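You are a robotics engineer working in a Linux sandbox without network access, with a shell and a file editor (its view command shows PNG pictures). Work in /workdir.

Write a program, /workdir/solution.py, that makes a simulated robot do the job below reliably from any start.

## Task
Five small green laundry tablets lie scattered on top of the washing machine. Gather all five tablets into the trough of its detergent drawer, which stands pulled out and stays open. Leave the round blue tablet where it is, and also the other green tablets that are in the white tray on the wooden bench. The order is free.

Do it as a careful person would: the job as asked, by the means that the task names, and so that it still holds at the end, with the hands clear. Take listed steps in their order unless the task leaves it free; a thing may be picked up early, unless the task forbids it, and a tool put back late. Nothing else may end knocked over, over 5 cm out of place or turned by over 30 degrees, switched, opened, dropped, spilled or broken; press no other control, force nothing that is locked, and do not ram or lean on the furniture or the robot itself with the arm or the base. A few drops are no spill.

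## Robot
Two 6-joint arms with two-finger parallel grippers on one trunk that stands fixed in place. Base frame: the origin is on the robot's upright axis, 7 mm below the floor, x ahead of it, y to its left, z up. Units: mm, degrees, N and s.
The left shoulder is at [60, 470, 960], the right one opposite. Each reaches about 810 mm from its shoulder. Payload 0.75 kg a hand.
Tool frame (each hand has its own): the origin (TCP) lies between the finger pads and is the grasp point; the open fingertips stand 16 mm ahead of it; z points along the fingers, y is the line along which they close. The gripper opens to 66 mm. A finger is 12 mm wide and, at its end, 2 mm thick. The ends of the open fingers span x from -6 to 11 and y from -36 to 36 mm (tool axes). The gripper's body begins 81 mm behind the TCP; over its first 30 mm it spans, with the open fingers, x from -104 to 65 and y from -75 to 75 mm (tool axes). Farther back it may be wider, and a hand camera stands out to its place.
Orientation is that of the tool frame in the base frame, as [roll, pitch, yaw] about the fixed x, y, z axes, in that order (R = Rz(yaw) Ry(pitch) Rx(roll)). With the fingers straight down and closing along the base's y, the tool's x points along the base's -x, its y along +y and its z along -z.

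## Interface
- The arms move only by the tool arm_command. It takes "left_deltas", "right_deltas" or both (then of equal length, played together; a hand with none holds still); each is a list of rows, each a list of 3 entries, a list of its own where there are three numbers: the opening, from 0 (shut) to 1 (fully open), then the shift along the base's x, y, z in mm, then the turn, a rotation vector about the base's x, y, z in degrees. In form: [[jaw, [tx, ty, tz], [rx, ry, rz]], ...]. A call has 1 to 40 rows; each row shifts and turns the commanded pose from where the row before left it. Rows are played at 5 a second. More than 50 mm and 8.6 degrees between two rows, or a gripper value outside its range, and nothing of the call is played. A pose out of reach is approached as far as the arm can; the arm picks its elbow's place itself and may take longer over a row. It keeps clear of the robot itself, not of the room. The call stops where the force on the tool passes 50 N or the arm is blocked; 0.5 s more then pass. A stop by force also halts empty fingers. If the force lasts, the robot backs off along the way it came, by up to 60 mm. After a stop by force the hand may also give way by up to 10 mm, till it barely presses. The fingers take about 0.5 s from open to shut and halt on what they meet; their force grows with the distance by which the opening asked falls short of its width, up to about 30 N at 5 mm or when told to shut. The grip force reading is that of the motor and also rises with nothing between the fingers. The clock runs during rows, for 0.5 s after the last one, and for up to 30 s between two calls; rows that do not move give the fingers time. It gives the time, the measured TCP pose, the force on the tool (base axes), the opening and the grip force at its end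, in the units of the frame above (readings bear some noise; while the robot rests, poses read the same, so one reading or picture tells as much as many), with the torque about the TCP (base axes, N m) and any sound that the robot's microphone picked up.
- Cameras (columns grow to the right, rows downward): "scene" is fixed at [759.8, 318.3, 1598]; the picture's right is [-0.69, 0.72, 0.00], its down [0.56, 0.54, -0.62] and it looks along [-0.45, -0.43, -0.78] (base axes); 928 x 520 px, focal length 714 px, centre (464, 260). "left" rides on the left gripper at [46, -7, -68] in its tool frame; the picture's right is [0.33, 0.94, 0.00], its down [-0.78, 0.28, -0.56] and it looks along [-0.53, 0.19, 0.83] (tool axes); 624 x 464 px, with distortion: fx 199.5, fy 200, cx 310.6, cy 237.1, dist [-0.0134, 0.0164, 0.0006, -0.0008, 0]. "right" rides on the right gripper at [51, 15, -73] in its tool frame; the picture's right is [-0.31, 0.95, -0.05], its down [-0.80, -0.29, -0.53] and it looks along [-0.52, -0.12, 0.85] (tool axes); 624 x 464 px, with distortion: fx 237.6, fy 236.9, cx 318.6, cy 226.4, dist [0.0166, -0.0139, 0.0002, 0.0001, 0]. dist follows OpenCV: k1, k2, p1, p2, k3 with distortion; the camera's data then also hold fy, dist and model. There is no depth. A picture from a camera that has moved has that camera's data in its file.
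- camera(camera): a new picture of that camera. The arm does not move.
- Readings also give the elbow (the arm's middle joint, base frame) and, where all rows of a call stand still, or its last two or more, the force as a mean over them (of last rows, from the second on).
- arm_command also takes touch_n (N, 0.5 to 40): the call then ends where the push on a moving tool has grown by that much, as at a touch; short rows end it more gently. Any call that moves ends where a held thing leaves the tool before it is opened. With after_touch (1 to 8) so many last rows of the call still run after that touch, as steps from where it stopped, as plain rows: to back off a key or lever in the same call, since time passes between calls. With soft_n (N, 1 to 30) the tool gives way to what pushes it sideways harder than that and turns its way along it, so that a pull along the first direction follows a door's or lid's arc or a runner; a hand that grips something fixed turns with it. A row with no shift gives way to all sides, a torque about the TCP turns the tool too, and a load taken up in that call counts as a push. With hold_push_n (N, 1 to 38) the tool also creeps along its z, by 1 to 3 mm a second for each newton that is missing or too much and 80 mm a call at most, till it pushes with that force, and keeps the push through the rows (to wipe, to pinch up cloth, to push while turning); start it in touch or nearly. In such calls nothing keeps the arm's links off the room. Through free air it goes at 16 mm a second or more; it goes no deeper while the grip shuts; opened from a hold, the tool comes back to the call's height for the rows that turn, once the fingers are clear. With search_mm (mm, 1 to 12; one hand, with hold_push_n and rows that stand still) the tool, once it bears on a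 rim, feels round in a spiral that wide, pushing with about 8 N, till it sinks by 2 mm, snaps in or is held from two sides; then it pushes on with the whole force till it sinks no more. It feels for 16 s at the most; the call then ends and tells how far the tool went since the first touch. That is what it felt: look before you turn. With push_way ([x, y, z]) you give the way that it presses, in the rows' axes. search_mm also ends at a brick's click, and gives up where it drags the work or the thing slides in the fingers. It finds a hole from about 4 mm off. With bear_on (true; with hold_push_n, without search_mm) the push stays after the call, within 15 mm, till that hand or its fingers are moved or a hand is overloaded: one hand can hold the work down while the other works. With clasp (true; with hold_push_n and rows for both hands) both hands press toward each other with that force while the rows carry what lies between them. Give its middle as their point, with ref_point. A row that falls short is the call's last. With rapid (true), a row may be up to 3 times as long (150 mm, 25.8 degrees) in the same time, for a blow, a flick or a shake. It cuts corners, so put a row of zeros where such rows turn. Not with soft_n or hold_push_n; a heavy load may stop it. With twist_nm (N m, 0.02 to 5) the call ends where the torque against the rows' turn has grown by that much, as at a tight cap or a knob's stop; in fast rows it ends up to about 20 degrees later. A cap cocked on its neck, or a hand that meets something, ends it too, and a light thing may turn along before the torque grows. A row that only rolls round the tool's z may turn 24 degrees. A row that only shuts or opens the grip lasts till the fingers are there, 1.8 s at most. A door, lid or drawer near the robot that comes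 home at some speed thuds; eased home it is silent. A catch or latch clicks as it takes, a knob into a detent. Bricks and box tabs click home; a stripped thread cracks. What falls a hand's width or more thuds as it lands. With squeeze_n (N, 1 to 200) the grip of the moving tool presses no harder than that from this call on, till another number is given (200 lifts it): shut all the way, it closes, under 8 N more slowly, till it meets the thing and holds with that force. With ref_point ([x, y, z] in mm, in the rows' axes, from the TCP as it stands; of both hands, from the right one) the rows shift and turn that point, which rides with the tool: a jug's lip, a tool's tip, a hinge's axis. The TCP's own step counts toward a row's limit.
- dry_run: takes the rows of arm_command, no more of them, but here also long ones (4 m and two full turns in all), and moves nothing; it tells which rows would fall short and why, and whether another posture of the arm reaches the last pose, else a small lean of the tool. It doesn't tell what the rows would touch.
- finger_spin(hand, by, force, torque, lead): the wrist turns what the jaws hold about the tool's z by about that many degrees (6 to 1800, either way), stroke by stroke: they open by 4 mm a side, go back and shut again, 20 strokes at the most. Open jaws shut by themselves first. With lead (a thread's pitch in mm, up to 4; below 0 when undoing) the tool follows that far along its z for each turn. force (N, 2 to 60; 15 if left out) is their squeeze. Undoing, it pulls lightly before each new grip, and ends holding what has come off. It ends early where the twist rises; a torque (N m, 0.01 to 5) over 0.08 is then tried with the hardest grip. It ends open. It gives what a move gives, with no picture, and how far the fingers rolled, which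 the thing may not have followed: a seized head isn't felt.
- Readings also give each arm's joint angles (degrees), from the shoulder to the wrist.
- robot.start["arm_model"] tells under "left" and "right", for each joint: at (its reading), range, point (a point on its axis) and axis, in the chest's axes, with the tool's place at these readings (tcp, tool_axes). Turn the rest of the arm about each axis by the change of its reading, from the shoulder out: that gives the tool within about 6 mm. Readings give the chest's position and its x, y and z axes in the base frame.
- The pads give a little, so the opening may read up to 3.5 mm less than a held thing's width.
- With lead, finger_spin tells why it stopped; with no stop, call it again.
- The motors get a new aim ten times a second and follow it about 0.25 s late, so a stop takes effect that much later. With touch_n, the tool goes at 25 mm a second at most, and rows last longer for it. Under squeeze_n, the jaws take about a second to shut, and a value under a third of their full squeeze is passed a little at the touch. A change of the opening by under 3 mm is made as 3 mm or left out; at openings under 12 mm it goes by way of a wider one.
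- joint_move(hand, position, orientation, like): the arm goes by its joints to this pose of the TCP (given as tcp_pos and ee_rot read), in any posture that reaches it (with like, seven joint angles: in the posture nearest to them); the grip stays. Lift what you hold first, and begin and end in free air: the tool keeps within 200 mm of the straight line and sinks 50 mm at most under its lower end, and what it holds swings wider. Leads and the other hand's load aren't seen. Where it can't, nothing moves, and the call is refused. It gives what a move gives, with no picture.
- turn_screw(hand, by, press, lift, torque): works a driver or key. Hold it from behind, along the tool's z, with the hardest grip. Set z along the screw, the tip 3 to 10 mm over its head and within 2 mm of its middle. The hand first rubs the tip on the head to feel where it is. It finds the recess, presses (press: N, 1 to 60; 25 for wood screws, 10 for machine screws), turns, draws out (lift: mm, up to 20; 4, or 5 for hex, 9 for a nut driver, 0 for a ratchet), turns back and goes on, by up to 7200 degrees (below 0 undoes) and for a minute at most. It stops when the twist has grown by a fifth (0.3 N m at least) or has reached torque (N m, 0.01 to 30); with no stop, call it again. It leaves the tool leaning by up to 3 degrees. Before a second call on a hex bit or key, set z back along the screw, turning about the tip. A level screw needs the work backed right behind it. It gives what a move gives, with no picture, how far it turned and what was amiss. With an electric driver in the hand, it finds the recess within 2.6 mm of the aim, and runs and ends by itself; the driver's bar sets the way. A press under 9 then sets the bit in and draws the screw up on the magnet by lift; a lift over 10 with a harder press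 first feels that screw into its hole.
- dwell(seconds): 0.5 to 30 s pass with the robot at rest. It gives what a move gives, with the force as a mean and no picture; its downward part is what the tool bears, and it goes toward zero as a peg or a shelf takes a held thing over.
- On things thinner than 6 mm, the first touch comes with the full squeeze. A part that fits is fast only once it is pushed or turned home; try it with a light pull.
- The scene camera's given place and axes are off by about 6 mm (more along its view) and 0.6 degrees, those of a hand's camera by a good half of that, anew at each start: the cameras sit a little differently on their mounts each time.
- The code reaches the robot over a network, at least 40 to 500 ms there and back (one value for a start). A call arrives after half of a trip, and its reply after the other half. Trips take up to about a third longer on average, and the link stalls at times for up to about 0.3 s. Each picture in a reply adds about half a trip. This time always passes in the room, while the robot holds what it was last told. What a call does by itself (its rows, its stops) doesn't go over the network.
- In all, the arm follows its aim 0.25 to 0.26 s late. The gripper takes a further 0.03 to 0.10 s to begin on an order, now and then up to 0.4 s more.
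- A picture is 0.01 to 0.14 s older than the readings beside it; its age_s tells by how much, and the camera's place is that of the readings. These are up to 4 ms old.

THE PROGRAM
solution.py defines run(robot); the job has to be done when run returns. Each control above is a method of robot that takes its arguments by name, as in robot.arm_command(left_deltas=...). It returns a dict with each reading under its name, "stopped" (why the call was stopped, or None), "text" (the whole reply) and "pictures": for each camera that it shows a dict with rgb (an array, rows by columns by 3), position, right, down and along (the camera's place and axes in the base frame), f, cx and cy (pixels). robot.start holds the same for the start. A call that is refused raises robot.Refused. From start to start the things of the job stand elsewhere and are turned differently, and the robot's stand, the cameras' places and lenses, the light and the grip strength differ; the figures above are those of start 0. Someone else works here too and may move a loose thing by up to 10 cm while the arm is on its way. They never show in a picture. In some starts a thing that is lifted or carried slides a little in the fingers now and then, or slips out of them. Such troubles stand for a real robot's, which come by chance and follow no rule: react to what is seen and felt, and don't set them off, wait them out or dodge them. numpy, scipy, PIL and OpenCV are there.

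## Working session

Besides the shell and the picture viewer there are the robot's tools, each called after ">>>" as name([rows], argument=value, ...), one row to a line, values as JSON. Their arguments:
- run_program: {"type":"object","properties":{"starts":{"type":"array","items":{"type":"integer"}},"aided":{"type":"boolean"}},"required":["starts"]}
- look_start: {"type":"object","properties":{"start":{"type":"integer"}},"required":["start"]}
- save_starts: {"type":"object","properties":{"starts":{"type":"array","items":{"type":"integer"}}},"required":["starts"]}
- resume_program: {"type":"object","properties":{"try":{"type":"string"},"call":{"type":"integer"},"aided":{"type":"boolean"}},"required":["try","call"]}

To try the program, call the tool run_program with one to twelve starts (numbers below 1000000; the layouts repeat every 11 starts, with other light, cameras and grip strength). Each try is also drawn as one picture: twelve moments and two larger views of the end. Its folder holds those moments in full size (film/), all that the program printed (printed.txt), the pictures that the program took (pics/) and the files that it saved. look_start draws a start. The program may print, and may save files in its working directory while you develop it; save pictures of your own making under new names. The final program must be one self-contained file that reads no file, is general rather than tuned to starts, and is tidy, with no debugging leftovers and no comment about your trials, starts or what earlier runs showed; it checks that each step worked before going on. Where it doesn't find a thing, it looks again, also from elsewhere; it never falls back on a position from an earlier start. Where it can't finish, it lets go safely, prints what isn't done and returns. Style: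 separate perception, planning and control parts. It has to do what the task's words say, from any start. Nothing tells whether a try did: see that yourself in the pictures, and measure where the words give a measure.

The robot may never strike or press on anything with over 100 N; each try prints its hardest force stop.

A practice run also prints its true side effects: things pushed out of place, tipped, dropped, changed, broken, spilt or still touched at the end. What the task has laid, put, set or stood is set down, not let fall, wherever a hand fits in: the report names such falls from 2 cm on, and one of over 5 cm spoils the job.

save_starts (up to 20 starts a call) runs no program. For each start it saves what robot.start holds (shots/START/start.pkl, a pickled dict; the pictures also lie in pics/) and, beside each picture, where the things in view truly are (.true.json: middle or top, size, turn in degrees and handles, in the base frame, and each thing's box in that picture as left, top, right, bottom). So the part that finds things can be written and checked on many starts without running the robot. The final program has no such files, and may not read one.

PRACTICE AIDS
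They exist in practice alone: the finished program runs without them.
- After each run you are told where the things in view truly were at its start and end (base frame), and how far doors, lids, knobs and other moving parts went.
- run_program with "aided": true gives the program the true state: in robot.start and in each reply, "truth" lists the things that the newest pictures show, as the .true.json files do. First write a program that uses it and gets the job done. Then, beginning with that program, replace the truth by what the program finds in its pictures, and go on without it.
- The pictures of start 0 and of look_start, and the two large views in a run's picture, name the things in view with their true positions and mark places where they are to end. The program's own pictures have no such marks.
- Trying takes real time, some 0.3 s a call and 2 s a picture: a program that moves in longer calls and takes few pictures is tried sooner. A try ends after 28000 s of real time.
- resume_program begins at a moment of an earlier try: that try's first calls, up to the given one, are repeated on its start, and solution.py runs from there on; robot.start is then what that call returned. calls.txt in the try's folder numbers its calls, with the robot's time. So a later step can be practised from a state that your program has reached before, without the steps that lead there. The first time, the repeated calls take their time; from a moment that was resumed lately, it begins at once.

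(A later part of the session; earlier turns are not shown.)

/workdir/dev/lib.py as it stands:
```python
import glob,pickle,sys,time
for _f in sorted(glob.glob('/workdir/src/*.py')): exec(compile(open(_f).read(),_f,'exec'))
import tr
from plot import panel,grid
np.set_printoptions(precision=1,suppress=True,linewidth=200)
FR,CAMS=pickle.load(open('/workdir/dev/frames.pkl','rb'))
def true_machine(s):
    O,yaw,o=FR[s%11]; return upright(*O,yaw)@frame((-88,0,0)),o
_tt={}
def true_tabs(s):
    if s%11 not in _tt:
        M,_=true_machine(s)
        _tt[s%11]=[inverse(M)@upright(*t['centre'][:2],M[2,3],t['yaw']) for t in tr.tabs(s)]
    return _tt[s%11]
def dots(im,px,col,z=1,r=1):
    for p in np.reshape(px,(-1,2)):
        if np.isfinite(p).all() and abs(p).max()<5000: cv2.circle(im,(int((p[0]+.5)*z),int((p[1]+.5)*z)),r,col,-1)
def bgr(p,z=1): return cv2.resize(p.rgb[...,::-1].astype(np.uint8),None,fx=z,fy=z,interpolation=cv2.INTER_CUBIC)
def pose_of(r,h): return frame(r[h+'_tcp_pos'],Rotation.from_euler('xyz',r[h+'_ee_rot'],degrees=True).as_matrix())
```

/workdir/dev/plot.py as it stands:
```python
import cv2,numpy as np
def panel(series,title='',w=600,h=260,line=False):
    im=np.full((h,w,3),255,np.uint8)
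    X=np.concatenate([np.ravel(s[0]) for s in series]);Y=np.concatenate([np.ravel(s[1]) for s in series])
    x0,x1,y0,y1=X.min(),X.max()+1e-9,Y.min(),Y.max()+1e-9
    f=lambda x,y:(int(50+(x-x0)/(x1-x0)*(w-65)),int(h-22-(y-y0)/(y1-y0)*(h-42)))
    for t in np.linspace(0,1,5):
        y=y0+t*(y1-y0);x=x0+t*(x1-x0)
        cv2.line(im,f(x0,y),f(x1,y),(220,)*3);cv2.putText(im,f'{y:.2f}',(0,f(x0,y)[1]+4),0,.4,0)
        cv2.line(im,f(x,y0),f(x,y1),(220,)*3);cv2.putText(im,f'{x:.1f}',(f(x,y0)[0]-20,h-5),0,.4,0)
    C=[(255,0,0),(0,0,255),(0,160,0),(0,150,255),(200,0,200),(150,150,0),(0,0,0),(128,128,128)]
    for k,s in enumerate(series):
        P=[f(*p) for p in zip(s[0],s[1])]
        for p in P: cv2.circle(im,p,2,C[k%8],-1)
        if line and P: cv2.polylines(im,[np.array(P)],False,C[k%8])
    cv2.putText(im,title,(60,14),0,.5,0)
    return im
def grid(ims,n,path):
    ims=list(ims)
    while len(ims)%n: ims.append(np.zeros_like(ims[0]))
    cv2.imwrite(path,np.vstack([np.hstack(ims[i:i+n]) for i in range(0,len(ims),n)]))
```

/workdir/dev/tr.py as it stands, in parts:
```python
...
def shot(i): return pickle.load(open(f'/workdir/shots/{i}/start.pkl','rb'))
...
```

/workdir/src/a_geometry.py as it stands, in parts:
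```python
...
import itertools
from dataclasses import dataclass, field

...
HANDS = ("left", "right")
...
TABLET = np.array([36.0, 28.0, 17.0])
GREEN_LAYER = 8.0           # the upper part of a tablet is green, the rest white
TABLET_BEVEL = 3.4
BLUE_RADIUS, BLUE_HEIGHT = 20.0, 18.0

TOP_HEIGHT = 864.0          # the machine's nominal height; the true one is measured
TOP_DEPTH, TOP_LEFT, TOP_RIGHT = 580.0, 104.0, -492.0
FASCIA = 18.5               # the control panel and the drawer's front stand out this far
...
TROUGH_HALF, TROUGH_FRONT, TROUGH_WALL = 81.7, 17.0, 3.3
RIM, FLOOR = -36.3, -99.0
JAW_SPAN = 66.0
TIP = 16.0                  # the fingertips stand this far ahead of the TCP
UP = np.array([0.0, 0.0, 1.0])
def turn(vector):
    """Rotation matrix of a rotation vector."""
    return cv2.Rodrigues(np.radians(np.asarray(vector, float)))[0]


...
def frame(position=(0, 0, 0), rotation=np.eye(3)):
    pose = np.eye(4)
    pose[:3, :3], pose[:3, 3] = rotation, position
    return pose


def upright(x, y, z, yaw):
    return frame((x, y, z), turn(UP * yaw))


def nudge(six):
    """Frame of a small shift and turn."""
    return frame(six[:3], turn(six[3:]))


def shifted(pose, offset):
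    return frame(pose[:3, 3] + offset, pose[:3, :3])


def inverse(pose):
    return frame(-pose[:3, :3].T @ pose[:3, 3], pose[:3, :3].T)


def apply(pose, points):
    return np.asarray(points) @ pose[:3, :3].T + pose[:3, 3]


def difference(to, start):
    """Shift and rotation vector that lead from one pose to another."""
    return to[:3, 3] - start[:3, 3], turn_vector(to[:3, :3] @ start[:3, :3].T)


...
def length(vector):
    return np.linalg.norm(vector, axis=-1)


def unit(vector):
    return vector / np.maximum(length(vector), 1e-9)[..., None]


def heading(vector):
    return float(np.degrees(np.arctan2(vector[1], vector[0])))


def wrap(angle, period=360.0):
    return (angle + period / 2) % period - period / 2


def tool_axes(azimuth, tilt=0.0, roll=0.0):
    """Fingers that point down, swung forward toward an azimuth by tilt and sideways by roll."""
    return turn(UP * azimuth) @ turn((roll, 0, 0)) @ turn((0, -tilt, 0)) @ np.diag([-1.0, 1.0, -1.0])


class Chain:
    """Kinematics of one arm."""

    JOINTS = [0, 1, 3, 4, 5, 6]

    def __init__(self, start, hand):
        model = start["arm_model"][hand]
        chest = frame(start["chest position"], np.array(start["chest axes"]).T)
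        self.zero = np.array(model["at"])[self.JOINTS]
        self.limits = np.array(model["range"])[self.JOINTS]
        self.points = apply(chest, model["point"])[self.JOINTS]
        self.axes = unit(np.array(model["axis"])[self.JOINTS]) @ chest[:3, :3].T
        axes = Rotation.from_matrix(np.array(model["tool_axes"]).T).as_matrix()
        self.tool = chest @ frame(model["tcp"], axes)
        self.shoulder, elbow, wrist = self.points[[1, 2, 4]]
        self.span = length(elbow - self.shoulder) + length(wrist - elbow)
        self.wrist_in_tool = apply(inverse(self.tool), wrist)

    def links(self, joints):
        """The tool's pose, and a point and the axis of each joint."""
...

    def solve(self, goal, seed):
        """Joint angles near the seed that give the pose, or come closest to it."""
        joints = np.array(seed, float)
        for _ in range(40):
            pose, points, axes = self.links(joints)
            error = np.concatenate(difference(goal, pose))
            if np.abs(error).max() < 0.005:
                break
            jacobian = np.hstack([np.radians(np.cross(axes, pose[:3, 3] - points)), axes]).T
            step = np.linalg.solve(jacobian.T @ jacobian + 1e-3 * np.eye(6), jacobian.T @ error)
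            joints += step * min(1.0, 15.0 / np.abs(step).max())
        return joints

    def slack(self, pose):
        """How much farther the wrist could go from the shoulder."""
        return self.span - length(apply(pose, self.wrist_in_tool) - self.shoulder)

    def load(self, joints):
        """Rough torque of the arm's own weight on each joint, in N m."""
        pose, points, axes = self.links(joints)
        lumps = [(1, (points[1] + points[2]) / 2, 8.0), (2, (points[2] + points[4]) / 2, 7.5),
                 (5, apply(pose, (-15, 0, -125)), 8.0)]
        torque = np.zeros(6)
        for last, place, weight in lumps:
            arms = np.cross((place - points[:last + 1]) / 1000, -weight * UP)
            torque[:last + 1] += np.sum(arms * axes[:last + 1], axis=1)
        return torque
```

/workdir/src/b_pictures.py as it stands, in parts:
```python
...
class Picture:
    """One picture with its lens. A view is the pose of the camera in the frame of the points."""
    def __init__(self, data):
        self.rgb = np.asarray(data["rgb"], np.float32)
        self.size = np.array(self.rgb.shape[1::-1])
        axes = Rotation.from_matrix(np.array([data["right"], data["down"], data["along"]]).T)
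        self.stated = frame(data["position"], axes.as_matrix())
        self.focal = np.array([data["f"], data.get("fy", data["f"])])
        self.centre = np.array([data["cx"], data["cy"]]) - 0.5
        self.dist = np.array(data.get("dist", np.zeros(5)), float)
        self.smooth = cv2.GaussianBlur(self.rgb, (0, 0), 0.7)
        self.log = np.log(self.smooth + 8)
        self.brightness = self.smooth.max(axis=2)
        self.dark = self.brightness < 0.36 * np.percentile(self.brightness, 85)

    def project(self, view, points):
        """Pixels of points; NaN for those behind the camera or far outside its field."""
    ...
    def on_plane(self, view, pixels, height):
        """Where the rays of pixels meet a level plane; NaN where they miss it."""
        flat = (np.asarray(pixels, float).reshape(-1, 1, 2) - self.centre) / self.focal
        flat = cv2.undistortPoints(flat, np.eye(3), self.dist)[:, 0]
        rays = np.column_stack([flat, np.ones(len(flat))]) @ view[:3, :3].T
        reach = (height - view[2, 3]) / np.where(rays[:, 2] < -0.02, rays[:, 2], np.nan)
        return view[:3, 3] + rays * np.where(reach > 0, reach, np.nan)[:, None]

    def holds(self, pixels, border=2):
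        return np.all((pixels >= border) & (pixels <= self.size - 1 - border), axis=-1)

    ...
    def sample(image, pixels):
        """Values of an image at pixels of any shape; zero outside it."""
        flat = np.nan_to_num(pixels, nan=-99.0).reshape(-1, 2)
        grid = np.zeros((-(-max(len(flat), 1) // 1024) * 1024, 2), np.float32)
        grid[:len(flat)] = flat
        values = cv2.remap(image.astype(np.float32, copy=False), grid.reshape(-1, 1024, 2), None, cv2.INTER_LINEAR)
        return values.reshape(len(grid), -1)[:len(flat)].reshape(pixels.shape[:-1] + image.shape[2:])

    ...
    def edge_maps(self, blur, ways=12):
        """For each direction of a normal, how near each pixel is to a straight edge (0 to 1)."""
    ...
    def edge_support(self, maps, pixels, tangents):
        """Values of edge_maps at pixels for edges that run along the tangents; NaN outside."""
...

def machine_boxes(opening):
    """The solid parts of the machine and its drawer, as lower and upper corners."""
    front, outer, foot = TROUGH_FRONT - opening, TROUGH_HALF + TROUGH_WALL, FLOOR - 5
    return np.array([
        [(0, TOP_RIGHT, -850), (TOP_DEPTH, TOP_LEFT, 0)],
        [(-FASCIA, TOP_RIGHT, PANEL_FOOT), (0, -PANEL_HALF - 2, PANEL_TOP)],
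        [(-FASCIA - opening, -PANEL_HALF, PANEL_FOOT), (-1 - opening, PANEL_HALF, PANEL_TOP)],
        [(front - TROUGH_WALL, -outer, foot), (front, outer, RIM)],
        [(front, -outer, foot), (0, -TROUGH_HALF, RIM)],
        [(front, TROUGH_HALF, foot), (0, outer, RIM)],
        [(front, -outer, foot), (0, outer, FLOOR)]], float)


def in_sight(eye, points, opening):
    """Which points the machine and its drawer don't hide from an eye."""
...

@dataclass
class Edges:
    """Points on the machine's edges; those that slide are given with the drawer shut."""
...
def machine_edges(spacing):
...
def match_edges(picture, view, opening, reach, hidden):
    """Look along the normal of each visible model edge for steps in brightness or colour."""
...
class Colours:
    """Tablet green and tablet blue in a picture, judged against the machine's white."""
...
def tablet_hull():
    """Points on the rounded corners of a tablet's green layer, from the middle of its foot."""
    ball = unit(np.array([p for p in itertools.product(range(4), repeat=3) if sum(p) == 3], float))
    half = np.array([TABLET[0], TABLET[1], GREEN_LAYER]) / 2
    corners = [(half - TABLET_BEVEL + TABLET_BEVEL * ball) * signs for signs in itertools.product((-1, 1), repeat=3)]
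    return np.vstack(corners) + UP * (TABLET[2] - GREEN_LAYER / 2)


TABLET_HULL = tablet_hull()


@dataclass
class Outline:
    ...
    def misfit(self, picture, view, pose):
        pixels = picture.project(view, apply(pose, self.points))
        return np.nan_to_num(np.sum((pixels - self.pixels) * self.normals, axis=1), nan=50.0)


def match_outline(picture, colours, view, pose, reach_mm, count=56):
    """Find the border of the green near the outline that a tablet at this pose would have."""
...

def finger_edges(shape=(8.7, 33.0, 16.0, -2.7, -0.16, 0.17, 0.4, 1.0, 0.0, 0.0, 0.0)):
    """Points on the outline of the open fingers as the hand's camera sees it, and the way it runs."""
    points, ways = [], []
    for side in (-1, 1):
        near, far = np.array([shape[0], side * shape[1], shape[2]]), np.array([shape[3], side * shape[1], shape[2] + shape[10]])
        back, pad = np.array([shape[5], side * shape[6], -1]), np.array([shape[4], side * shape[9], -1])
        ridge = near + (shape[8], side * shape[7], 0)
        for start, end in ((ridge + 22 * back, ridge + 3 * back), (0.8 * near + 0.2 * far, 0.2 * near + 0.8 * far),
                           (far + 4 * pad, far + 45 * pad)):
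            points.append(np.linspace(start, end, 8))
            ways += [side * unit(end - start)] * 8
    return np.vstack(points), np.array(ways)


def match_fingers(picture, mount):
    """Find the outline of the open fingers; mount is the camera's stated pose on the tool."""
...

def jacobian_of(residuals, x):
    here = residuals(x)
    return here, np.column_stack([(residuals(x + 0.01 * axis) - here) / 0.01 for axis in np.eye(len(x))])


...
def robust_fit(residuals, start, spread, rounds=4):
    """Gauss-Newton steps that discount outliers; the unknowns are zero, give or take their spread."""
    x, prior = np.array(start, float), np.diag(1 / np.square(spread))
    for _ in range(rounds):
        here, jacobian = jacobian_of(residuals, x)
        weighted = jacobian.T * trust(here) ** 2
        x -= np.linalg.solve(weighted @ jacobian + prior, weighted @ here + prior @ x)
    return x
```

View /tmp/p.png

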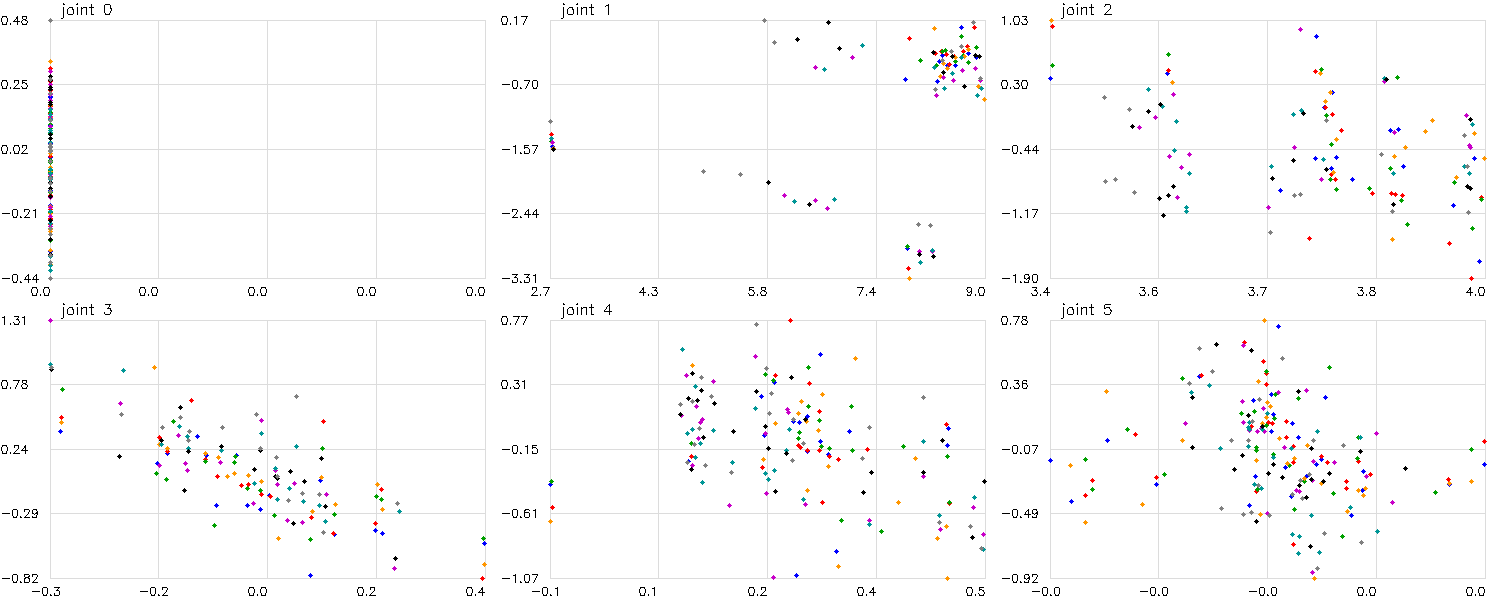

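```bash
cd /workdir && mkdir -p old && cp -r src old/src1 && cp solution.py old/probe.py && python - <<'E'
import re
a=open('src/a_geometry.py').read()
b=open('src/b_pictures.py').read()
# move the machine's solids into the geometry part
i=b.index('def machine_boxes');j=b.index('@dataclass\nclass Edges')
solids=b[i:j]; b=b[:i]+b[j:]
things='''FACES = [turn(vector) for vector in ((0, 0, 0), (180, 0, 0), (90, 0, 0), (0, 90, 0))]


@dataclass(eq=False)
class Thing:
    """A green tablet on one of its FACES, or the blue one. foot is the middle of its underside."""
    foot: np.ndarray
    face: int = 0
    blue: bool = False
    blur: float = 0.0       # how far off its place may be

    @property
    def size(self):
        return BLUE_TABLET if self.blue else np.abs(FACES[self.face] @ TABLET)

    @property
    def body(self):
        return self.foot @ frame(UP * self.size[2] / 2, FACES[self.face])

    @property
    def centre(self):
        return self.body[:3, 3]

    @property
    def in_drawer(self):
        return self.foot[2, 3] < RIM

    def gap(self, points):
        """Distance of points from the thing; below zero inside it."""
        local = apply(inverse(self.foot), points)
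        if self.blue:
            return depth_or_gap(np.stack([length(local[..., :2]), local[..., 2]], axis=-1) - self.size[1:] * (0.5, 1))
        local[..., :2] = np.abs(local[..., :2])
        return depth_or_gap(local - self.size * (0.5, 0.5, 1))


def depth_or_gap(excess):
    """Signed distance from a box, given how far a point lies beyond it along each axis."""
    return length(np.maximum(excess, 0)) + np.minimum(excess.max(axis=-1), 0)


'''
a=a.replace('class Chain:',solids+things+'class Chain:')
a=a.replace('BLUE_RADIUS, BLUE_HEIGHT = 20.0, 18.0','BLUE_TABLET = np.array([40.0, 40.0, 18.0])')
b=b.replace('''from the middle of its foot."""''','''from the tablet's centre."""''').replace('UP * (TABLET[2] - GREEN_LAYER / 2)','UP * (TABLET[2] - GREEN_LAYER) / 2')
i=b.index('def finger_edges');j=b.index('        for start, end in ((ridge')
b=b[:i]+'''def finger_edges():
    """Points on the outline of the open fingers as the hand's camera sees it, and the way it runs."""
    points, ways = [], []
    for side in (-1, 1):
        near, far = np.array([(8.5, side * JAW_SPAN / 2, TIP), (-2.1, side * JAW_SPAN / 2, TIP)])
        back, pad = np.array([(0.198, side * 0.451, -1), (-0.353, side * 0.096, -1)])
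        ridge = near + (-0.7, side * 1.8, 0)
'''+b[j:]
i=b.index('def jacobian_of')
b=b[:i]+'''def silhouette(picture, view, thing):
    """Mask of the coloured part of a thing, and the pixel of the mask's top left corner."""
    shapes = [BLUE_HULL if thing.blue else TABLET_HULL]
    if not thing.blue and apply(inverse(thing.body), view[:3, 3])[2] < 0:
        shapes.append(TABLET_HULL * (1, 1, -1))
    rings = [picture.project(view, apply(thing.body, shape)) for shape in shapes]
    if not np.all(np.abs(np.vstack(rings) - picture.centre) < picture.size):
        return None
    corner = np.floor(rings[0].min(axis=0)).astype(int)
    mask = np.zeros(np.ceil(rings[0].max(axis=0) - corner + 1).astype(int)[::-1], np.uint8)
    for ring, value in zip(rings, (1, 0)):
        cv2.fillConvexPoly(mask, cv2.convexHull(np.int32(16 * (ring - corner))), value, shift=4)
    return mask.astype(np.float32), corner


def window(image, corner, shape):
    """A part of an image, filled up with zeros beyond its border."""
    return cv2.warpAffine(image, np.float32([[1, 0, -corner[0]], [0, 1, -corner[1]]]), tuple(map(int, shape[::-1])))


def slide_onto(picture, view, evidence, thing):
    """Shift a thing to where its silhouette covers the most evidence; give that sum and the thing."""
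    shape = silhouette(picture, view, thing)
    if shape is None:
        return -np.inf, thing
    mask, corner = shape
    play = np.array(mask.shape) // 2 + 1
    sums = cv2.matchTemplate(window(evidence, corner - play[::-1], mask.shape + 2 * play), mask, cv2.TM_CCORR)
    _, best, _, place = cv2.minMaxLoc(cv2.GaussianBlur(sums, (3, 3), 0))
    pixel = picture.project(view, thing.centre) + place - play[::-1]
    shift = picture.on_plane(view, pixel, thing.centre[2])[0] - thing.centre
    return (best, replace(thing, foot=shifted(thing.foot, shift))) if np.isfinite(shift).all() else (-np.inf, thing)


def supports(picture, view, pixels, opening):
    """For the top and the trough's floor, which pixels might show a thing that lies there."""
    top, low = (picture.on_plane(view, pixels, level + TABLET[2]) for level in (0.0, FLOOR))
    on_top = np.all((top[:, :2] > (-FASCIA - 10, TOP_RIGHT - 10)) & (top[:, :2] < (TOP_DEPTH, TOP_LEFT + 10)), axis=1)
    inside = (low[:, 0] > -opening) & (low[:, 0] < 80) & (np.abs(low[:, 1]) < TROUGH_HALF + 10)
    return {0.0: on_top, FLOOR: inside}


def find_things(picture, view, colour, opening, blue):
    """Explain a colour mask by things that lie on the top or in the trough, the plainest first."""
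    pixels = np.argwhere(colour)[:, ::-1]
    if not len(pixels):
        return []
    unexplained = np.zeros(colour.shape, np.uint8)
    unexplained[tuple(pixels[np.any(list(supports(picture, view, pixels, opening).values()), axis=0)].T[::-1])] = 1
    evidence = np.where(colour, 1, picture.shaded - 1).astype(np.float32)
    stances = [(0, 0)] if blue else [(face, yaw) for face in range(4) for yaw in range(0, 180 if face < 2 else 360, 12)]
    things = []
    for _ in range(30):
        _, thickness, _, seed = cv2.minMaxLoc(cv2.distanceTransform(unexplained, cv2.DIST_L2, 3))
        if thickness < 1.5:
            break
        trials = []
        for level, possible in supports(picture, view, [seed], opening).items():
            x, y, _ = picture.on_plane(view, seed, level + TABLET[2] - GREEN_LAYER / 2)[0]
            trials += [Thing(upright(x, y, level, yaw), face, blue) for face, yaw in stances if possible[0]]
        for count in (6, 1):
            scored = [slide_onto(picture, view, evidence, trial) for trial in trials]
            scored.sort(key=lambda pair: -pair[0] * (0.85 if pair[1].face else 1))
            trials = [trial for _, trial in scored[:count]]
        cv2.circle(unexplained, seed, int(2 * thickness + 3), 0, -1)
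        shape = silhouette(picture, view, trials[0]) if trials else None
        if shape is None:
            continue
        mask, corner = shape
        covered = window(evidence, corner, mask.shape)[mask > 0]
        hits, misses = np.sum(covered > 0), np.sum(covered < 0)
        if hits > max(20, 0.35 * len(covered), 2.5 * misses):
            ray = view[:3, 3] - trials[0].centre
            grain = ray @ ray / ray[2] / picture.focal[0]
            things.append(replace(trials[0], blur=2.5 * grain + 25 * max(0, 0.9 - hits / len(covered))))
            taken = cv2.dilate(window(mask, -corner, colour.shape), np.ones((5, 5))) > 0
            unexplained[taken], evidence[taken] = 0, -0.2
    return things


def search_machine(picture, count=4, cell=5.0):
    """The likeliest stands (x, y, yaw, opening) of the machine, by where its edges would lie."""
    maps = picture.edge_maps(5) - 0.25
    busy = cv2.blur(np.maximum(maps.max(axis=0) + 0.25, picture.dark), (5, 5))
    edges = machine_edges(20.0)
    edges = edges[~edges.slides | (edges.points[:, 0] < 110)]
    layers = np.column_stack([np.abs(edges.ways[:, 1]) > 0.5, np.round(edges.points[:, 2] / 18) * 18])
    plain = np.mgrid[30:330:60, TOP_RIGHT + 60:TOP_LEFT - 20:60].reshape(2, -1).T
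    openings = np.arange(round(90 / cell), round(210 / cell))
    low, shape = np.array([-150.0, -650.0]), (round(950 / cell), round(1300 / cell))
    margin = np.array([-30.0, TOP_RIGHT - 8])
    grid = np.moveaxis(np.indices(np.add(shape, round(630 / cell))), 0, -1) * cell + low + margin

    def total(image, points):
        starts = np.round((points[:, :2] - margin) / cell).astype(int)
        return sum(image[i:i + shape[0], j:j + shape[1]] for i, j in starts)

    stands = []
    for yaw in np.arange(-70, 71, 2.0):
        view = inverse(upright(0, 0, TOP_HEIGHT, yaw)) @ picture.stated
        pixels = {z: picture.project(view, np.dstack([grid, np.full(grid.shape[:2], z)])) for z in set(layers[:, 1])}
        body = total(picture.sample(0.2 - busy, pixels[0]), plain)
        drawer = np.zeros(shape)
        for axis, z in np.unique(layers, axis=0):
            support = np.nan_to_num(picture.edge_support(maps, pixels[z], np.gradient(pixels[z], axis=int(axis))))
            group = edges[np.all(layers == (axis, z), axis=1)]
            body += total(support, group.points[~group.slides])
            drawer += total(support, group.points[group.slides])
        scores = np.array([body[openings[-1]:] + drawer[openings[-1] - k:-k] for k in openings])
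        k, i, j = np.unravel_index(scores.argmax(), scores.shape)
        x, y, _ = turn(UP * yaw) @ (*(low + cell * np.array([i + openings[-1], j])), 0)
        stands.append((scores.max(), (x, y, yaw, cell * openings[k])))
    return sorted(stands, reverse=True)[:count]
'''
b=b.replace('TABLET_HULL = tablet_hull()\n','''TABLET_HULL = tablet_hull()
BLUE_HULL = np.array([turn(UP * angle) @ (BLUE_TABLET * (0.5, 0, side)) for angle in range(0, 360, 15)
                      for side in (-0.45, 0.45)])
''')
b=b.replace('''np.percentile(self.brightness, 85)
''','''np.percentile(self.brightness, 85)
        self.shaded = cv2.dilate(self.dark.astype(np.float32), np.ones((5, 5)))
''')
a=a.replace('import dataclass, field','import dataclass, replace')
open('src/a_geometry.py','w').write(a);open('src/b_pictures.py','w').write(b)
l=open('dev/lib.py').read()
open('dev/lib.py','w').write(l)
E
cat > dev/s1.py <<'E'
from lib import *
from multiprocessing import Pool
cv2.setNumThreads(1)
def one(s):
    p=Picture(tr.shot(s)['pictures']['scene']);M,o=true_machine(s);t=time.time()
    R=search_machine(p,71);T=np.r_[M[:2,3],heading(M[:3,0]),o]
    ok=lambda r:(abs(np.array(r[1])-T)<[35,35,5,20]).all()
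    bad=[r for r in R if not (abs(np.array(r[1])-T)<[50,50,12,200]).all()]
    return f"{s} {'ok' if ok(R[0]) else 'BAD'} {R[0][0]:.0f}/{bad[0][0]:.0f} {(np.array(R[0][1])-T).round().astype(int)} {time.time()-t:.0f}s"
if __name__=='__main__':
    print(' | '.join(Pool(2).map(one,range(int(sys.argv[1])))))
E
cd dev && OMP_NUM_THREADS=1 python s1.py 60
```

```text
0 ok 58/28 [15 17 -1 -3] 5s | 1 ok 67/27 [-9 -4  1  4] 5s | 2 ok 73/30 [13 -9 -1  6] 5s | 3 ok 58/24 [10 -2 -1  1] 5s | 4 ok 83/36 [ -9 -11   0   3] 5s | 5 ok 85/47 [-16  18   0   1] 5s | 6 ok 66/41 [28  8  0 -5] 5s | 7 ok 70/43 [ 19 -16   0   4] 5s | 8 ok 63/31 [12  6  0 14] 5s | 9 ok 72/28 [-12  -2   1   2] 5s | 10 ok 58/32 [-3  3  1 -2] 5s | 11 ok 54/20 [-2 15  1  2] 5s | 12 ok 62/31 [ 6  0 -1  4] 5s | 13 ok 60/26 [ 3  1 -1 16] 5s | 14 ok 63/25 [ 5  8 -1  6] 5s | 15 ok 63/42 [ -4 -11   0   3] 5s | 16 ok 66/32 [ 14 -12   0   6] 5s | 17 ok 59/24 [3 8 0 0] 5s | 18 ok 59/31 [-3 12  0 10] 5s | 19 ok 73/22 [-3  4  0  4] 5s | 20 ok 65/28 [3 8 1 2] 5s | 21 ok 62/28 [ 2  8  1 13] 5s | 22 ok 65/42 [13 -9 -1 12] 5s | 23 ok 74/32 [ 5 -5 -1  9] 5s | 24 ok 64/31 [ 3  6 -1  1] 5s | 25 ok 69/31 [ -4 -12   1  -4] 5s | 26 ok 60/43 [ 2 14  0  8] 5s | 27 ok 73/42 [  9 -12   0   6] 5s | 28 ok 52/44 [3 1 0 5] 5s | 29 ok 83/28 [ -2 -13   0   4] 6s | 30 ok 75/23 [-2 -6  0 -2] 5s | 31 ok 89/37 [-7  3  1  2] 5s | 32 ok 63/29 [-2 -7  1  3] 5s | 33 ok 67/25 [  1 -10   1   7] 5s | 34 BAD 60/25 [  6   0  -1 -21] 5s | 35 ok 58/26 [ 3  6 -1  6] 5s | 36 ok 53/29 [10  3 -1  6] 6s | 37 ok 63/34 [ 1 -6  0 18] 6s | 38 ok 64/32 [ 9 13  0  1] 6s | 39 ok 63/33 [ 12  20   0 -10] 5s | 40 ok 86/35 [2 3 0 0] 6s | 41 ok 82/23 [2 5 0 4] 5s | 42 ok 58/25 [-2  8  1  7] 5s | 43 ok 53/21 [  8  -6   1 -12] 5s | 44 ok 65/26 [ 1 10 -1 12] 6s | 45 ok 68/37 [ -4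 -14   1   9] 6s | 46 ok 62/25 [-12  -4  -1   6] 5s | 47 ok 60/22 [ 5  3 -1 -4] 5s | 48 ok 72/30 [-9 -1  0  3] 6s | 49 ok 76/29 [  4 -12   0   1] 6s | 50 ok 74/36 [23 18  0 -5] 6s | 51 ok 72/23 [-17  -9   0   4] 6s | 52 ok 58/29 [  0   0   2 -12] 6s | 53 ok 89/35 [-17  -2   1   2] 6s | 54 ok 59/27 [-8  2  1  8] 5s | 55 ok 67/36 [10 -4  1 -3] 5s | 56 ok 69/27 [ 6  5 -1  9] 6s | 57 ok 58/45 [ 4  5  1 -4] 6s | 58 ok 52/37 [-9 -2  1 -4] 6s | 59 ok 83/36 [16  3  0  3] 6s
```

```bash
cd /workdir && cat > src/c_world.py <<'E'
# ======================================================================================
# Perception: one estimate of the machine, the cameras and the tablets from all pictures
# ======================================================================================

def jacobian_of(function, x):
    here = function(x)
    return here, np.column_stack([(function(x + 0.01 * axis) - here) / 0.01 for axis in np.eye(len(x))])


def robust_fit(residuals, start, spread, rounds):
    """Gauss-Newton steps that discount outliers; the unknowns are zero, give or take their spread.

    Gives the unknowns and their covariance.
    """
    x, prior = np.array(start, float), np.diag(1 / np.square(spread))
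    for _ in range(rounds):
        here, jacobian = jacobian_of(residuals, x)
        weighted = jacobian.T / (1 + here ** 2 / 4)
        covariance = np.linalg.inv(weighted @ jacobian + prior)
        x -= covariance @ (weighted @ here + prior @ x)
    return x, covariance


def measure_mount(picture, tool):
    """The pose of a hand's camera against the open fingers that it sees, or None."""
    stated = inverse(tool) @ picture.stated
    outline = match_fingers(picture, stated)
    if outline is None:
        return None
    error, _ = robust_fit(lambda x: outline.misfit(picture, stated @ nudge(x), np.eye(4)),
                          np.zeros(6), (2.5, 2.5, 4, 0.25, 0.25, 0.25), 8)
    return stated @ nudge(error)


class Alignment:
    """Fits one picture to the machine's edges and the tablets' outlines.

    The unknowns z are the view's error and the opening's, scaled to a spread of 1 by their prior.
    """

    def __init__(self, picture, view, opening, covariance, hidden):
        self.picture, self.hidden = picture, hidden
        self.colours = Colours(picture, view)
        self.prior, self.root = (view, opening), np.linalg.cholesky(covariance)
        self.z, self.covariance = np.zeros(7), np.eye(7)
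        self.things = []
        turn_spread = np.sqrt(np.linalg.eigvalsh(covariance[3:6, 3:6])[-1])
        self.doubt = np.radians(turn_spread) * picture.focal[0] + 0.2 * np.sqrt(np.trace(covariance[:3, :3]))

    def state(self, z=None):
        error = self.root @ (self.z if z is None else z)
        return self.prior[0] @ nudge(error[:6]), self.prior[1] + error[6]

    def run(self, search):
        if search and self.doubt > 3:
            self.search_view()
        for sigma in (8, 6, 4, 3, 2):
            if sigma < 2 + self.doubt:
                self.refine(sigma)
        self.search_opening()
        self.refine(1.5)
        self.find_things()
        for sigma in (1.5, 1.2, 1.0):
            self.refine(sigma)
        return self.agreement() > 0.4 and length(self.z) < 9

    def find_things(self):
        view, opening = self.state()
        self.things = [thing for mask, blue in ((self.colours.green, False), (self.colours.blue, True))
                       for thing in find_things(self.picture, view, mask, opening, blue)]

    def search_view(self):
        """Try views from all over the prior and keep the one whose edges fall on the picture's."""
        view, opening = self.prior
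        maps = np.where(self.hidden > 0, 0, self.picture.edge_maps(7) - 0.25)
        edges = machine_edges(12.0)
        points = edges.at(opening)
        keep = in_sight(view[:3, 3], points, opening) & ~(edges.slides & (points[:, 0] > -12))
        points, ways = points[keep], edges.ways[keep]
        weights = np.minimum(2.0, 350 / length(points - view[:3, 3]))

        def merit(z):
            trial, _ = self.state(z)
            pixels = self.picture.project(trial, points)
            support = self.picture.edge_support(maps, pixels, self.picture.project(trial, points + ways) - pixels)
            return np.nansum(weights * support) - 0.25 * z @ z

        random, best = np.random.default_rng(0), np.zeros((1, 7))
        for spread, count, kept in ((1.6, 2500, 20), (0.5, 1000, 5), (0.2, 300, 1)):
            trials = np.vstack([best, best[np.arange(count) % len(best)] + spread * random.normal(size=(count, 7))])
            trials[:, 6] = 0
            best = trials[np.argsort([-merit(z) for z in trials])[:kept]]
        self.z = best[0]

    def search_opening(self):
        """The drawer's front has several parallel edges: choose the opening that fits most of them."""
        steps = np.arange(-3.0, 3.01, min(3.0, 1.0 / self.root[6, 6]))
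        trials = [np.append(self.z[:6], step) for step in steps]
        self.z = max(trials, key=lambda z: np.sum(self.closeness(z) - 0.3) - 0.5 * z[6] ** 2)

    def closeness(self, z=None):
        matches = match_edges(self.picture, *self.state(z), 4, self.hidden)
        return np.max(np.sqrt(matches.weights) * np.exp(-matches.offsets ** 2 / 4), axis=1, initial=0)

    def agreement(self):
        closeness = self.closeness()
        return closeness.sum() / (len(closeness) + 5)

    def refine(self, sigma):
        """Match edges and outlines within about sigma pixels, and move the model onto them."""
        picture, (view, opening) = self.picture, self.state()
        matches = match_edges(picture, view, opening, int(2.5 * sigma) + 1, self.hidden)
        weights = matches.weights * np.exp(-matches.offsets ** 2 / (2 * sigma ** 2))
        total = weights.sum(axis=1)
        targets = np.sum(weights * matches.offsets, axis=1) / (total + 1e-9)
        outlines = [(thing, match_outline(picture, self.colours, view, thing.body, 2 * sigma))
                    for thing in self.things if not (thing.blue or thing.face)]
        outlines = [(thing, outline) for thing, outline in outlines if outline and outline.share > 0.4]

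        def moved(x):
            return [(replace(thing, foot=thing.foot @ upright(dx, dy, 0, yaw)), outline)
                    for (thing, outline), (dx, dy, yaw) in zip(outlines, x[7:].reshape(-1, 3))]

        def residuals(x):
            trial, slide = self.state(x[:7])
            across = np.sum((picture.project(trial, matches.edges.at(slide)) - matches.pixels) * matches.normals, axis=1)
            parts = [0.4 * np.sqrt(total / (total + 0.15)) * np.nan_to_num(across - targets)]
            parts += [0.6 * outline.misfit(picture, trial, thing.body) for thing, outline in moved(x)]
            return np.concatenate(parts) / sigma

        x, covariance = robust_fit(residuals, np.append(self.z, np.zeros(3 * len(outlines))),
                                   [1] * 7 + [15] * (3 * len(outlines)), 2)
        self.z, self.covariance = x[:7], covariance[:7, :7]
        fitted = {thing: new for (thing, _), (new, _) in zip(outlines, moved(x))}
        self.things = [fitted.get(thing) or self.follow(thing, view) for thing in self.things]

    def follow(self, thing, old_view):
        """Keep a thing at its place in the picture when the view has changed."""
        place = self.picture.on_plane(self.state()[0], self.picture.project(old_view, thing.centre), thing.centre[2])
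        return replace(thing, foot=shifted(thing.foot, np.nan_to_num(place[0] - thing.centre)))


class World:
    """A Kalman filter for the machine's stand and the errors of cameras and joints, and a list of things."""

    STAND, OPENING, SCENE = slice(0, 4), 4, slice(5, 11)
    ARM = {"left": slice(11, 35), "right": slice(35, 59)}
    # Of one arm: joint offsets, their yield under load, a shift and turn of its base, and of its hand.
    ARM_SPREAD = np.array([0.6, 0.4, 0.4, 2.0, 1.5, 1.5] + [0.04] * 6 + [4] * 3 + [0.6] * 3 + [1.5] * 3 + [0.4] * 3)
    PICTURE_SPREAD = np.array([0.8, 0.8, 0.8, 0.2, 0.2, 0.2, 0.8])

    def __init__(self, stand, mounts):
        x, y, yaw, opening = stand
        self.x = np.append([x, y, TOP_HEIGHT, yaw, opening], np.zeros(54))
        spread = np.concatenate([[15, 15, 9, 1.5, 12], [6, 6, 10, 0.5, 0.5, 0.5], self.ARM_SPREAD, self.ARM_SPREAD])
        self.covariance = np.diag(spread ** 2)
        self.mounts = mounts
        self.things = []

    @property
    def machine(self):
        return upright(*self.x[self.STAND])

    @property
    def opening(self):
        return self.x[self.OPENING]

    def tablets(self, in_drawer):
        return [thing for thing in self.things if not thing.blue and thing.in_drawer == in_drawer]

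    def hand_pose(self, chain, joints, x=None):
        """Where the hand truly is, in the machine's frame, at these joint readings."""
        x = self.x if x is None else x
        errors = x[self.ARM[chain.hand]]
        pose = chain.pose(joints + errors[:6] + errors[6:12] * chain.load(joints))
        pose = frame(pose[:3, 3] + errors[12:15], turn(errors[15:18]) @ pose[:3, :3])
        return inverse(upright(*x[self.STAND])) @ pose @ nudge(errors[18:])

    def reading_for(self, chain, goal):
        """The pose that the arm has to read for the hand to be at a goal in the machine's frame."""
        reading = self.machine @ goal
        for _ in range(3):
            joints = chain.solve(chain.within_reach(reading))
            reading = chain.pose(joints) @ inverse(self.hand_pose(chain, joints)) @ goal
        return reading

    def see_scene(self, picture):
        def view_at(x):
            return inverse(upright(*x[self.STAND])) @ picture.stated @ nudge(x[self.SCENE])
        hidden = cv2.erode(picture.dark.astype(np.float32), np.ones((7, 7)))
        return self.absorb(picture, view_at, hidden, search=False)

    def see_from_hand(self, picture, chain, joints):
        def view_at(x):
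            return self.hand_pose(chain, joints, x) @ self.mounts[chain.hand]
        hidden = cv2.dilate(picture.shaded, np.ones((5, 5)))
        doubt = np.zeros(len(self.x))
        doubt[self.ARM[chain.hand]], doubt[self.OPENING] = self.ARM_SPREAD, 15
        return (self.absorb(picture, view_at, hidden, search=True)
                or self.absorb(picture, view_at, hidden, search=True, doubt=doubt))

    def absorb(self, picture, view_at, hidden, search, doubt=0.0):
        """Learn from a picture. Gives how well it fits the model, or 0 if it doesn't."""
        view = view_at(self.x)

        def measured(x):
            return np.concatenate([*difference(inverse(view) @ view_at(x), np.eye(4)), [x[self.OPENING]]])

        _, jacobian = jacobian_of(measured, self.x)
        covariance = self.covariance + np.eye(len(self.x)) * doubt ** 2
        fit = Alignment(picture, view, self.opening,
                        jacobian @ covariance @ jacobian.T + np.diag(self.PICTURE_SPREAD ** 2), hidden)
        good = fit.run(search)
        self.fit = fit  # DEV
        if not good:
            return 0.0
        gain = covariance @ jacobian.T @ np.linalg.inv(fit.root).T
        self.x = self.x + gain @ fit.z
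        self.covariance = covariance - gain @ (np.eye(7) - fit.covariance) @ gain.T
        self.remember(fit)
        return fit.agreement()

    def remember(self, fit):
        """Merge what a picture shows into the list, and forget what it shows to be gone."""
        view, opening = fit.state()
        fresh, kept = list(fit.things), []
        pairs = sorted(itertools.product(self.things, fresh), key=lambda pair: length(pair[0].centre - pair[1].centre))
        unmatched = list(self.things)
        for old, new in pairs:
            same = old.blue == new.blue and length(old.centre - new.centre) < 14 + old.blur + new.blur
            if same and old in unmatched and new in fresh:
                unmatched.remove(old)
                fresh.remove(new)
                kept.append(new if new.blur < old.blur + 3 else old)
        for old in unmatched:
            points = apply(old.body, itertools_grid((-10, 0, 10), (-8, 0, 8), (TABLET[2] / 2,)))
            pixels = fit.picture.project(view, points)
            plain = (fit.picture.holds(pixels, 6) & (fit.picture.sample(fit.picture.shaded, pixels) < 0.1)
                     & in_sight(view[:3, 3], points, opening))
            coloured = fit.picture.sample(fit.colours.blue if old.blue else fit.colours.green, pixels) > 0.5
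            steep = unit(view[:3, 3] - old.centre)[2] > 0.35
            displaced = any(length(old.centre - other.centre) < 22 for other in kept + fresh)
            if not displaced and not (steep and np.mean(plain & ~coloured) > 0.6):
                kept.append(old)
        self.things = kept + [new for new in fresh if new.blur < 25]
E
python - <<'E'
a=open('/workdir/src/a_geometry.py').read()
a=a.replace('''        model = start["arm_model"][hand]
''','''        self.hand, model = hand, start["arm_model"][hand]
''')
a=a.replace('''    def solve(self, goal, seed):
        """Joint angles near the seed that give the pose, or come closest to it."""
        joints = np.array(seed, float)
''','''    def twist(self, pose):
        """How far the hand is turned about the upright, from looking straight away from the shoulder."""
        return wrap(heading(pose[:3, 1]) - 90 - heading(pose[:3, 3] - self.shoulder))

    def seed(self, goal):
        """Joint angles with the elbow up and the fingers down that face a goal."""
        joints = np.array([0.0, 25.0, 65.0, 0.0, 75.0, 0.0])
        joints[0] = wrap(heading(goal[:3, 3] - self.shoulder) - heading(self.pose(joints)[:3, 3] - self.shoulder))
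        joints[5] = self.twist(goal)
        joints[[0, 5]] *= np.sign(self.links(joints)[2][[0, 5], 2])
        return joints

    def solve(self, goal):
        """Joint angles that give a pose, or come closest to it."""
        joints = self.seed(goal)
''')
a=a.replace('''    def load(self''','''    def within_reach(self, pose):
        """The pose, drawn toward the shoulder as far as it takes to keep the elbow bent."""
        inward = unit((self.shoulder - apply(pose, self.wrist_in_tool)) * (1, 1, 0))
        return shifted(pose, inward * max(0.0, 6.0 - self.slack(pose)))

    def load(self''')
a=a.replace('''def tool_axes(''','''def lattice(*axes):
    return np.array(list(itertools.product(*axes)), float)


def tool_axes(''')
open('/workdir/src/a_geometry.py','w').write(a)
c=open('/workdir/src/c_world.py').read().replace('itertools_grid','lattice');open('/workdir/src/c_world.py','w').write(c)
E
cat >> dev/lib.py <<'E'
def true_things(s):
    M,_=true_machine(s)
    return [Thing(t) for t in true_tabs(s)]+[Thing(inverse(M)@upright(*t['centre'][:2],M[2,3],0),blue=True) for t in tr.things(s)['cistern tablet'] if t['centre'][2]<M[2,3]+25]
def grade(things,s):
    T=true_things(s);E=[];extra=[]
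    for a in things:
        b=min([t for t in T if t.blue==a.blue],key=lambda t:length(t.centre-a.centre));d=length(b.centre-a.centre)
        if d>25 or a.face: extra.append((a.centre.round().astype(int).tolist(),a.face,int(a.blue),round(a.blur)))
        else: E.append((d,0 if a.blue else abs(wrap(heading(a.foot[:3,0])-heading(b.foot[:3,0]),180)),a.blur))
    return np.array(E).reshape(-1,3),extra
E
cat > dev/s2.py <<'E'
from lib import *
from multiprocessing import Pool
import os
cv2.setNumThreads(1)
def one(s):
    p=Picture(tr.shot(s)['pictures']['scene']);M,o=true_machine(s)
    f=f'/tmp/st{s}.pkl'
    if not os.path.exists(f): pickle.dump(search_machine(p),open(f,'wb'))
    t=time.time();w=World(pickle.load(open(f,'rb'))[0][1],{});a=w.see_scene(p);E,extra=grade(w.things,s)
    return f"{s} a{w.fit.agreement():.2f} z{length(w.fit.z):.1f} {(w.x[:5]-np.r_[M[:3,3],heading(M[:3,0]),o]).round().astype(int)} n{len(E)} {E.max(0,initial=0).round().astype(int)} {extra or ''}"
if __name__=='__main__':
    print(' | '.join(Pool(2).map(one,eval(sys.argv[1]))))
E
cd dev && OMP_NUM_THREADS=1 python s2.py "range(60)"; python - <<'E'
from lib import *
for s in (0,6):
  st=tr.shot(s)
  for h in HANDS:
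    c=Chain(st,h);print(c.zero,c.solve(pose_of(st,h)),c.twist(pose_of(st,h)),c.seed(pose_of(st,h)),c.limits.T.tolist() if s==0 else '')
E
```

```text
0 a0.78 z1.4 [ 7 12 -6  0  2] n6 [1 1 6]  | 1 a0.84 z1.2 [-6 -2  0  0  1] n5 [3 1 9] [([64, 14, -90], 0, 0, 5)] | 2 a0.80 z1.0 [ 7 -8  4 -1  2] n6 [2 1 9]  | 3 a0.85 z0.5 [ 6 -1  3  0  0] n1 [ 3  0 10]  | 4 a0.72 z2.0 [-2 -5  2  0 -3] n6 [ 5  2 13]  | 5 a0.78 z1.1 [-15  13  -1   0  -1] n0 [0 0 0]  | 6 a0.71 z3.2 [22 -2 -6  1 -3] n6 [ 8  1 14]  | 7 a0.82 z1.8 [12 -3  0  1 -2] n6 [ 3  2 12]  | 8 a0.85 z1.8 [4 1 1 0 0] n5 [ 3  1 11] [([-46, 91, -90], 0, 0, 8)] | 9 a0.84 z0.6 [-10  -2   0   0   2] n6 [2 1 9]  | 10 a0.78 z1.2 [-4 -4 -4  0  2] n6 [5 1 8]  | 11 a0.80 z1.3 [-5  9 -2  0  2] n6 [4 1 9]  | 12 a0.86 z0.6 [ 1  1 -3  0  1] n6 [3 1 9]  | 13 a0.75 z2.2 [ 0  4 -7  0  2] n6 [5 1 8]  | 14 a0.84 z0.8 [2 3 4 0 0] n3 [ 3  2 11] [([64, -64, -90], 0, 0, 5), ([63, 3, -90], 0, 0, 5), ([51, 81, -90], 0, 0, 6)] | 15 a0.65 z2.3 [ 0  7 -5  1  0] n4 [ 8  1 16] [([174, -292, 18], 3, 0, 12)] | 16 a0.66 z1.9 [12  4  0  1 -2] n6 [ 6  6 16]  | 17 a0.78 z0.5 [3 9 9 0 1] n6 [2 1 6]  | 18 a0.79 z1.1 [-3  9 -2 -1  4] n6 [ 3  1 12]  | 19 a0.79 z0.6 [-3  2  0  0  3] n5 [ 4  2 12] [([6, 49, -91], 0, 0, 7)] | 20 a0.86 z1.2 [2 2 2 0 0] n5 [ 3  1 10] [([24, 57, -90], 0, 0, 6)] | 21 a0.84 z1.8 [-5  3  0  0  4] n6 [ 4  0 10]  | 22 a0.70 z1.8 [ 2 -1 -1  0  3] n6 [ 6  1 12]  | 23 a0.74 z2.2 [ 8 11 -1  0 -2] n4 [ 4  2 11] [([31, -22, -90], 0, 0, 6)] | 24 a0.81 z1.3 [-5  0  1  0  0] n6 [5 2 8]  | 25 a0.78 z1.1 [ -5 -12   3   1   2] n4 [ 3  2 11] [([50, 5, -90], 0, 0, 6), ([39, 84, -90], 0, 0, 6)] | 26 a0.80 z0.8 [-4 10 -2  1  3] n6 [4 1 6]  | 27 a0.78 z1.6 [-1  0 -2  0 -2] n5 [ 1  7 15]  | 28 a0.73 z0.5 [ 1  0 10  0  2] n5 [7 1 8] [([38, -79, -90], 0, 0, 5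)] | 29 a0.66 z1.8 [ 0  2 -4  1 -1] n6 [ 9  5 14]  | 30 a0.82 z0.8 [-5 -4  2 -1  3] n5 [ 3  1 12] [([-15, 49, -91], 0, 0, 7)] | 31 a0.72 z0.9 [-3  8  0  1  2] n5 [ 6  8 14]  | 32 a0.78 z0.2 [-3 -6  1  1  1] n6 [5 1 7]  | 33 a0.85 z1.6 [-7 -9 -2  0  3] n6 [2 1 9]  | 34 a0.84 z2.5 [-4  2 -1  0  3] n6 [ 2  1 12]  | 35 a0.82 z0.8 [-1 10  0  0  1] n6 [ 4  1 10]  | 36 a0.73 z1.1 [ 9  8 10  0  2] n6 [2 1 6]  | 37 a0.74 z2.0 [ 4  1 -5  0  2] n6 [ 5  1 11]  | 38 a0.69 z1.5 [ 5  7 -2 -1  3] n6 [4 0 7]  | 39 a0.77 z2.0 [ 4  7  1  0 -2] n4 [ 3  3 16]  | 40 a0.77 z0.9 [-2  7 -3  1 -4] n5 [ 4  3 16]  | 41 a0.85 z0.8 [-1  2  5 -1  4] n6 [ 4  1 11]  | 42 a0.77 z1.4 [-1  2  4  0  5] n5 [3 1 9] [([38, 48, -90], 0, 0, 6)] | 43 a0.80 z1.4 [ 6 -6  0  0  1] n6 [2 1 9]  | 44 a0.84 z1.5 [ 2  3  1 -1  3] n6 [ 4  1 10]  | 45 a0.69 z2.6 [ 2  3  1  1 -4] n4 [ 4  2 10] [([54, -11, -90], 0, 0, 5)] | 46 a0.84 z0.6 [-15  -6   1  -1   4] n5 [ 4  2 11] [([233, -255, 14], 2, 0, 4)] | 47 a0.80 z1.6 [ 7  2 -3 -1  0] n3 [ 4  1 12] [([51, 11, -90], 0, 0, 6), ([53, -56, -90], 0, 0, 5), ([40, 90, -90], 0, 0, 6)] | 48 a0.82 z1.1 [-13  -1   0   0   4] n6 [ 3  2 11]  | 49 a0.81 z0.6 [ 3 -7 -3  1  0] n6 [ 2  1 11]  | 50 a0.71 z2.0 [28 15  0  0 -3] n6 [ 9  1 13]  | 51 a0.83 z0.9 [-17  -1  -8   0   4] n6 [ 2  2 12]  | 52 a0.77 z2.0 [-1 -8 -4  0  0] n5 [3 1 6] [([-9, -46, -90], 0, 0, 4)] | 53 a0.69 z1.3 [-12   0  -1   1   0] n6 [ 7  1 12]  | 54 a0.72 z1.7 [-14   1   5   0   6] n6 [ 7  1 10]  | 55 a0.82 z1.0 [10 -2 -2  0  0] n5 [2 1 9] [([40, 76, -90], 0, 0, 5)] | 56 a0.88 z1.0 [-1  8 -7 -1  4] n6 [4 1 9]  | 57 a0.82 z1.2 [ 2  9 -1  0  2] n5 [2 1 3]  | 58 a0.68 z1.5 [-12   2   0   0   3] n6 [3 1 6]  | 59 a0.71 z1.6 [ 9  7  4  1 -5] n6 [ 5  3 12] 
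[59.6  8.6 72.6  0.1 99.6 59.5] [59.6  8.5 72.7  0.1 99.4 59.5] 59.57055480829138 [59.7 25.  65.   0.  75.  59.6] [[-175.0, -104.0, 2.0, -175.0, -105.0, -175.0], [175.0, 70.0, 178.0, 175.0, 126.0, 175.0]]
[59.8 10.5 70.7 -0.1 99.5 59.8] [59.8 10.4 70.8 -0.1 99.4 59.8] -59.76071757813142 [59.8 25.  65.   0.  75.  59.8] [[-175.0, -104.0, 2.0, -175.0, -105.0, -175.0], [175.0, 70.0, 178.0, 175.0, 126.0, 175.0]]
[ 0.1 -3.9 99.2 -0.1 85.4  0.1] [ 0.1 -3.9 99.2 -0.1 85.5  0.1] 0.1329643205818627 [ 0.  25.  65.   0.  75.   0.1] 
[ 24.4 -15.4  94.1   0.2 101.9  24.3] [ 24.5 -15.3  94.1   0.2 101.9  24.4] -24.472734302750013 [24.6 25.  65.   0.  75.  24.5] 
```

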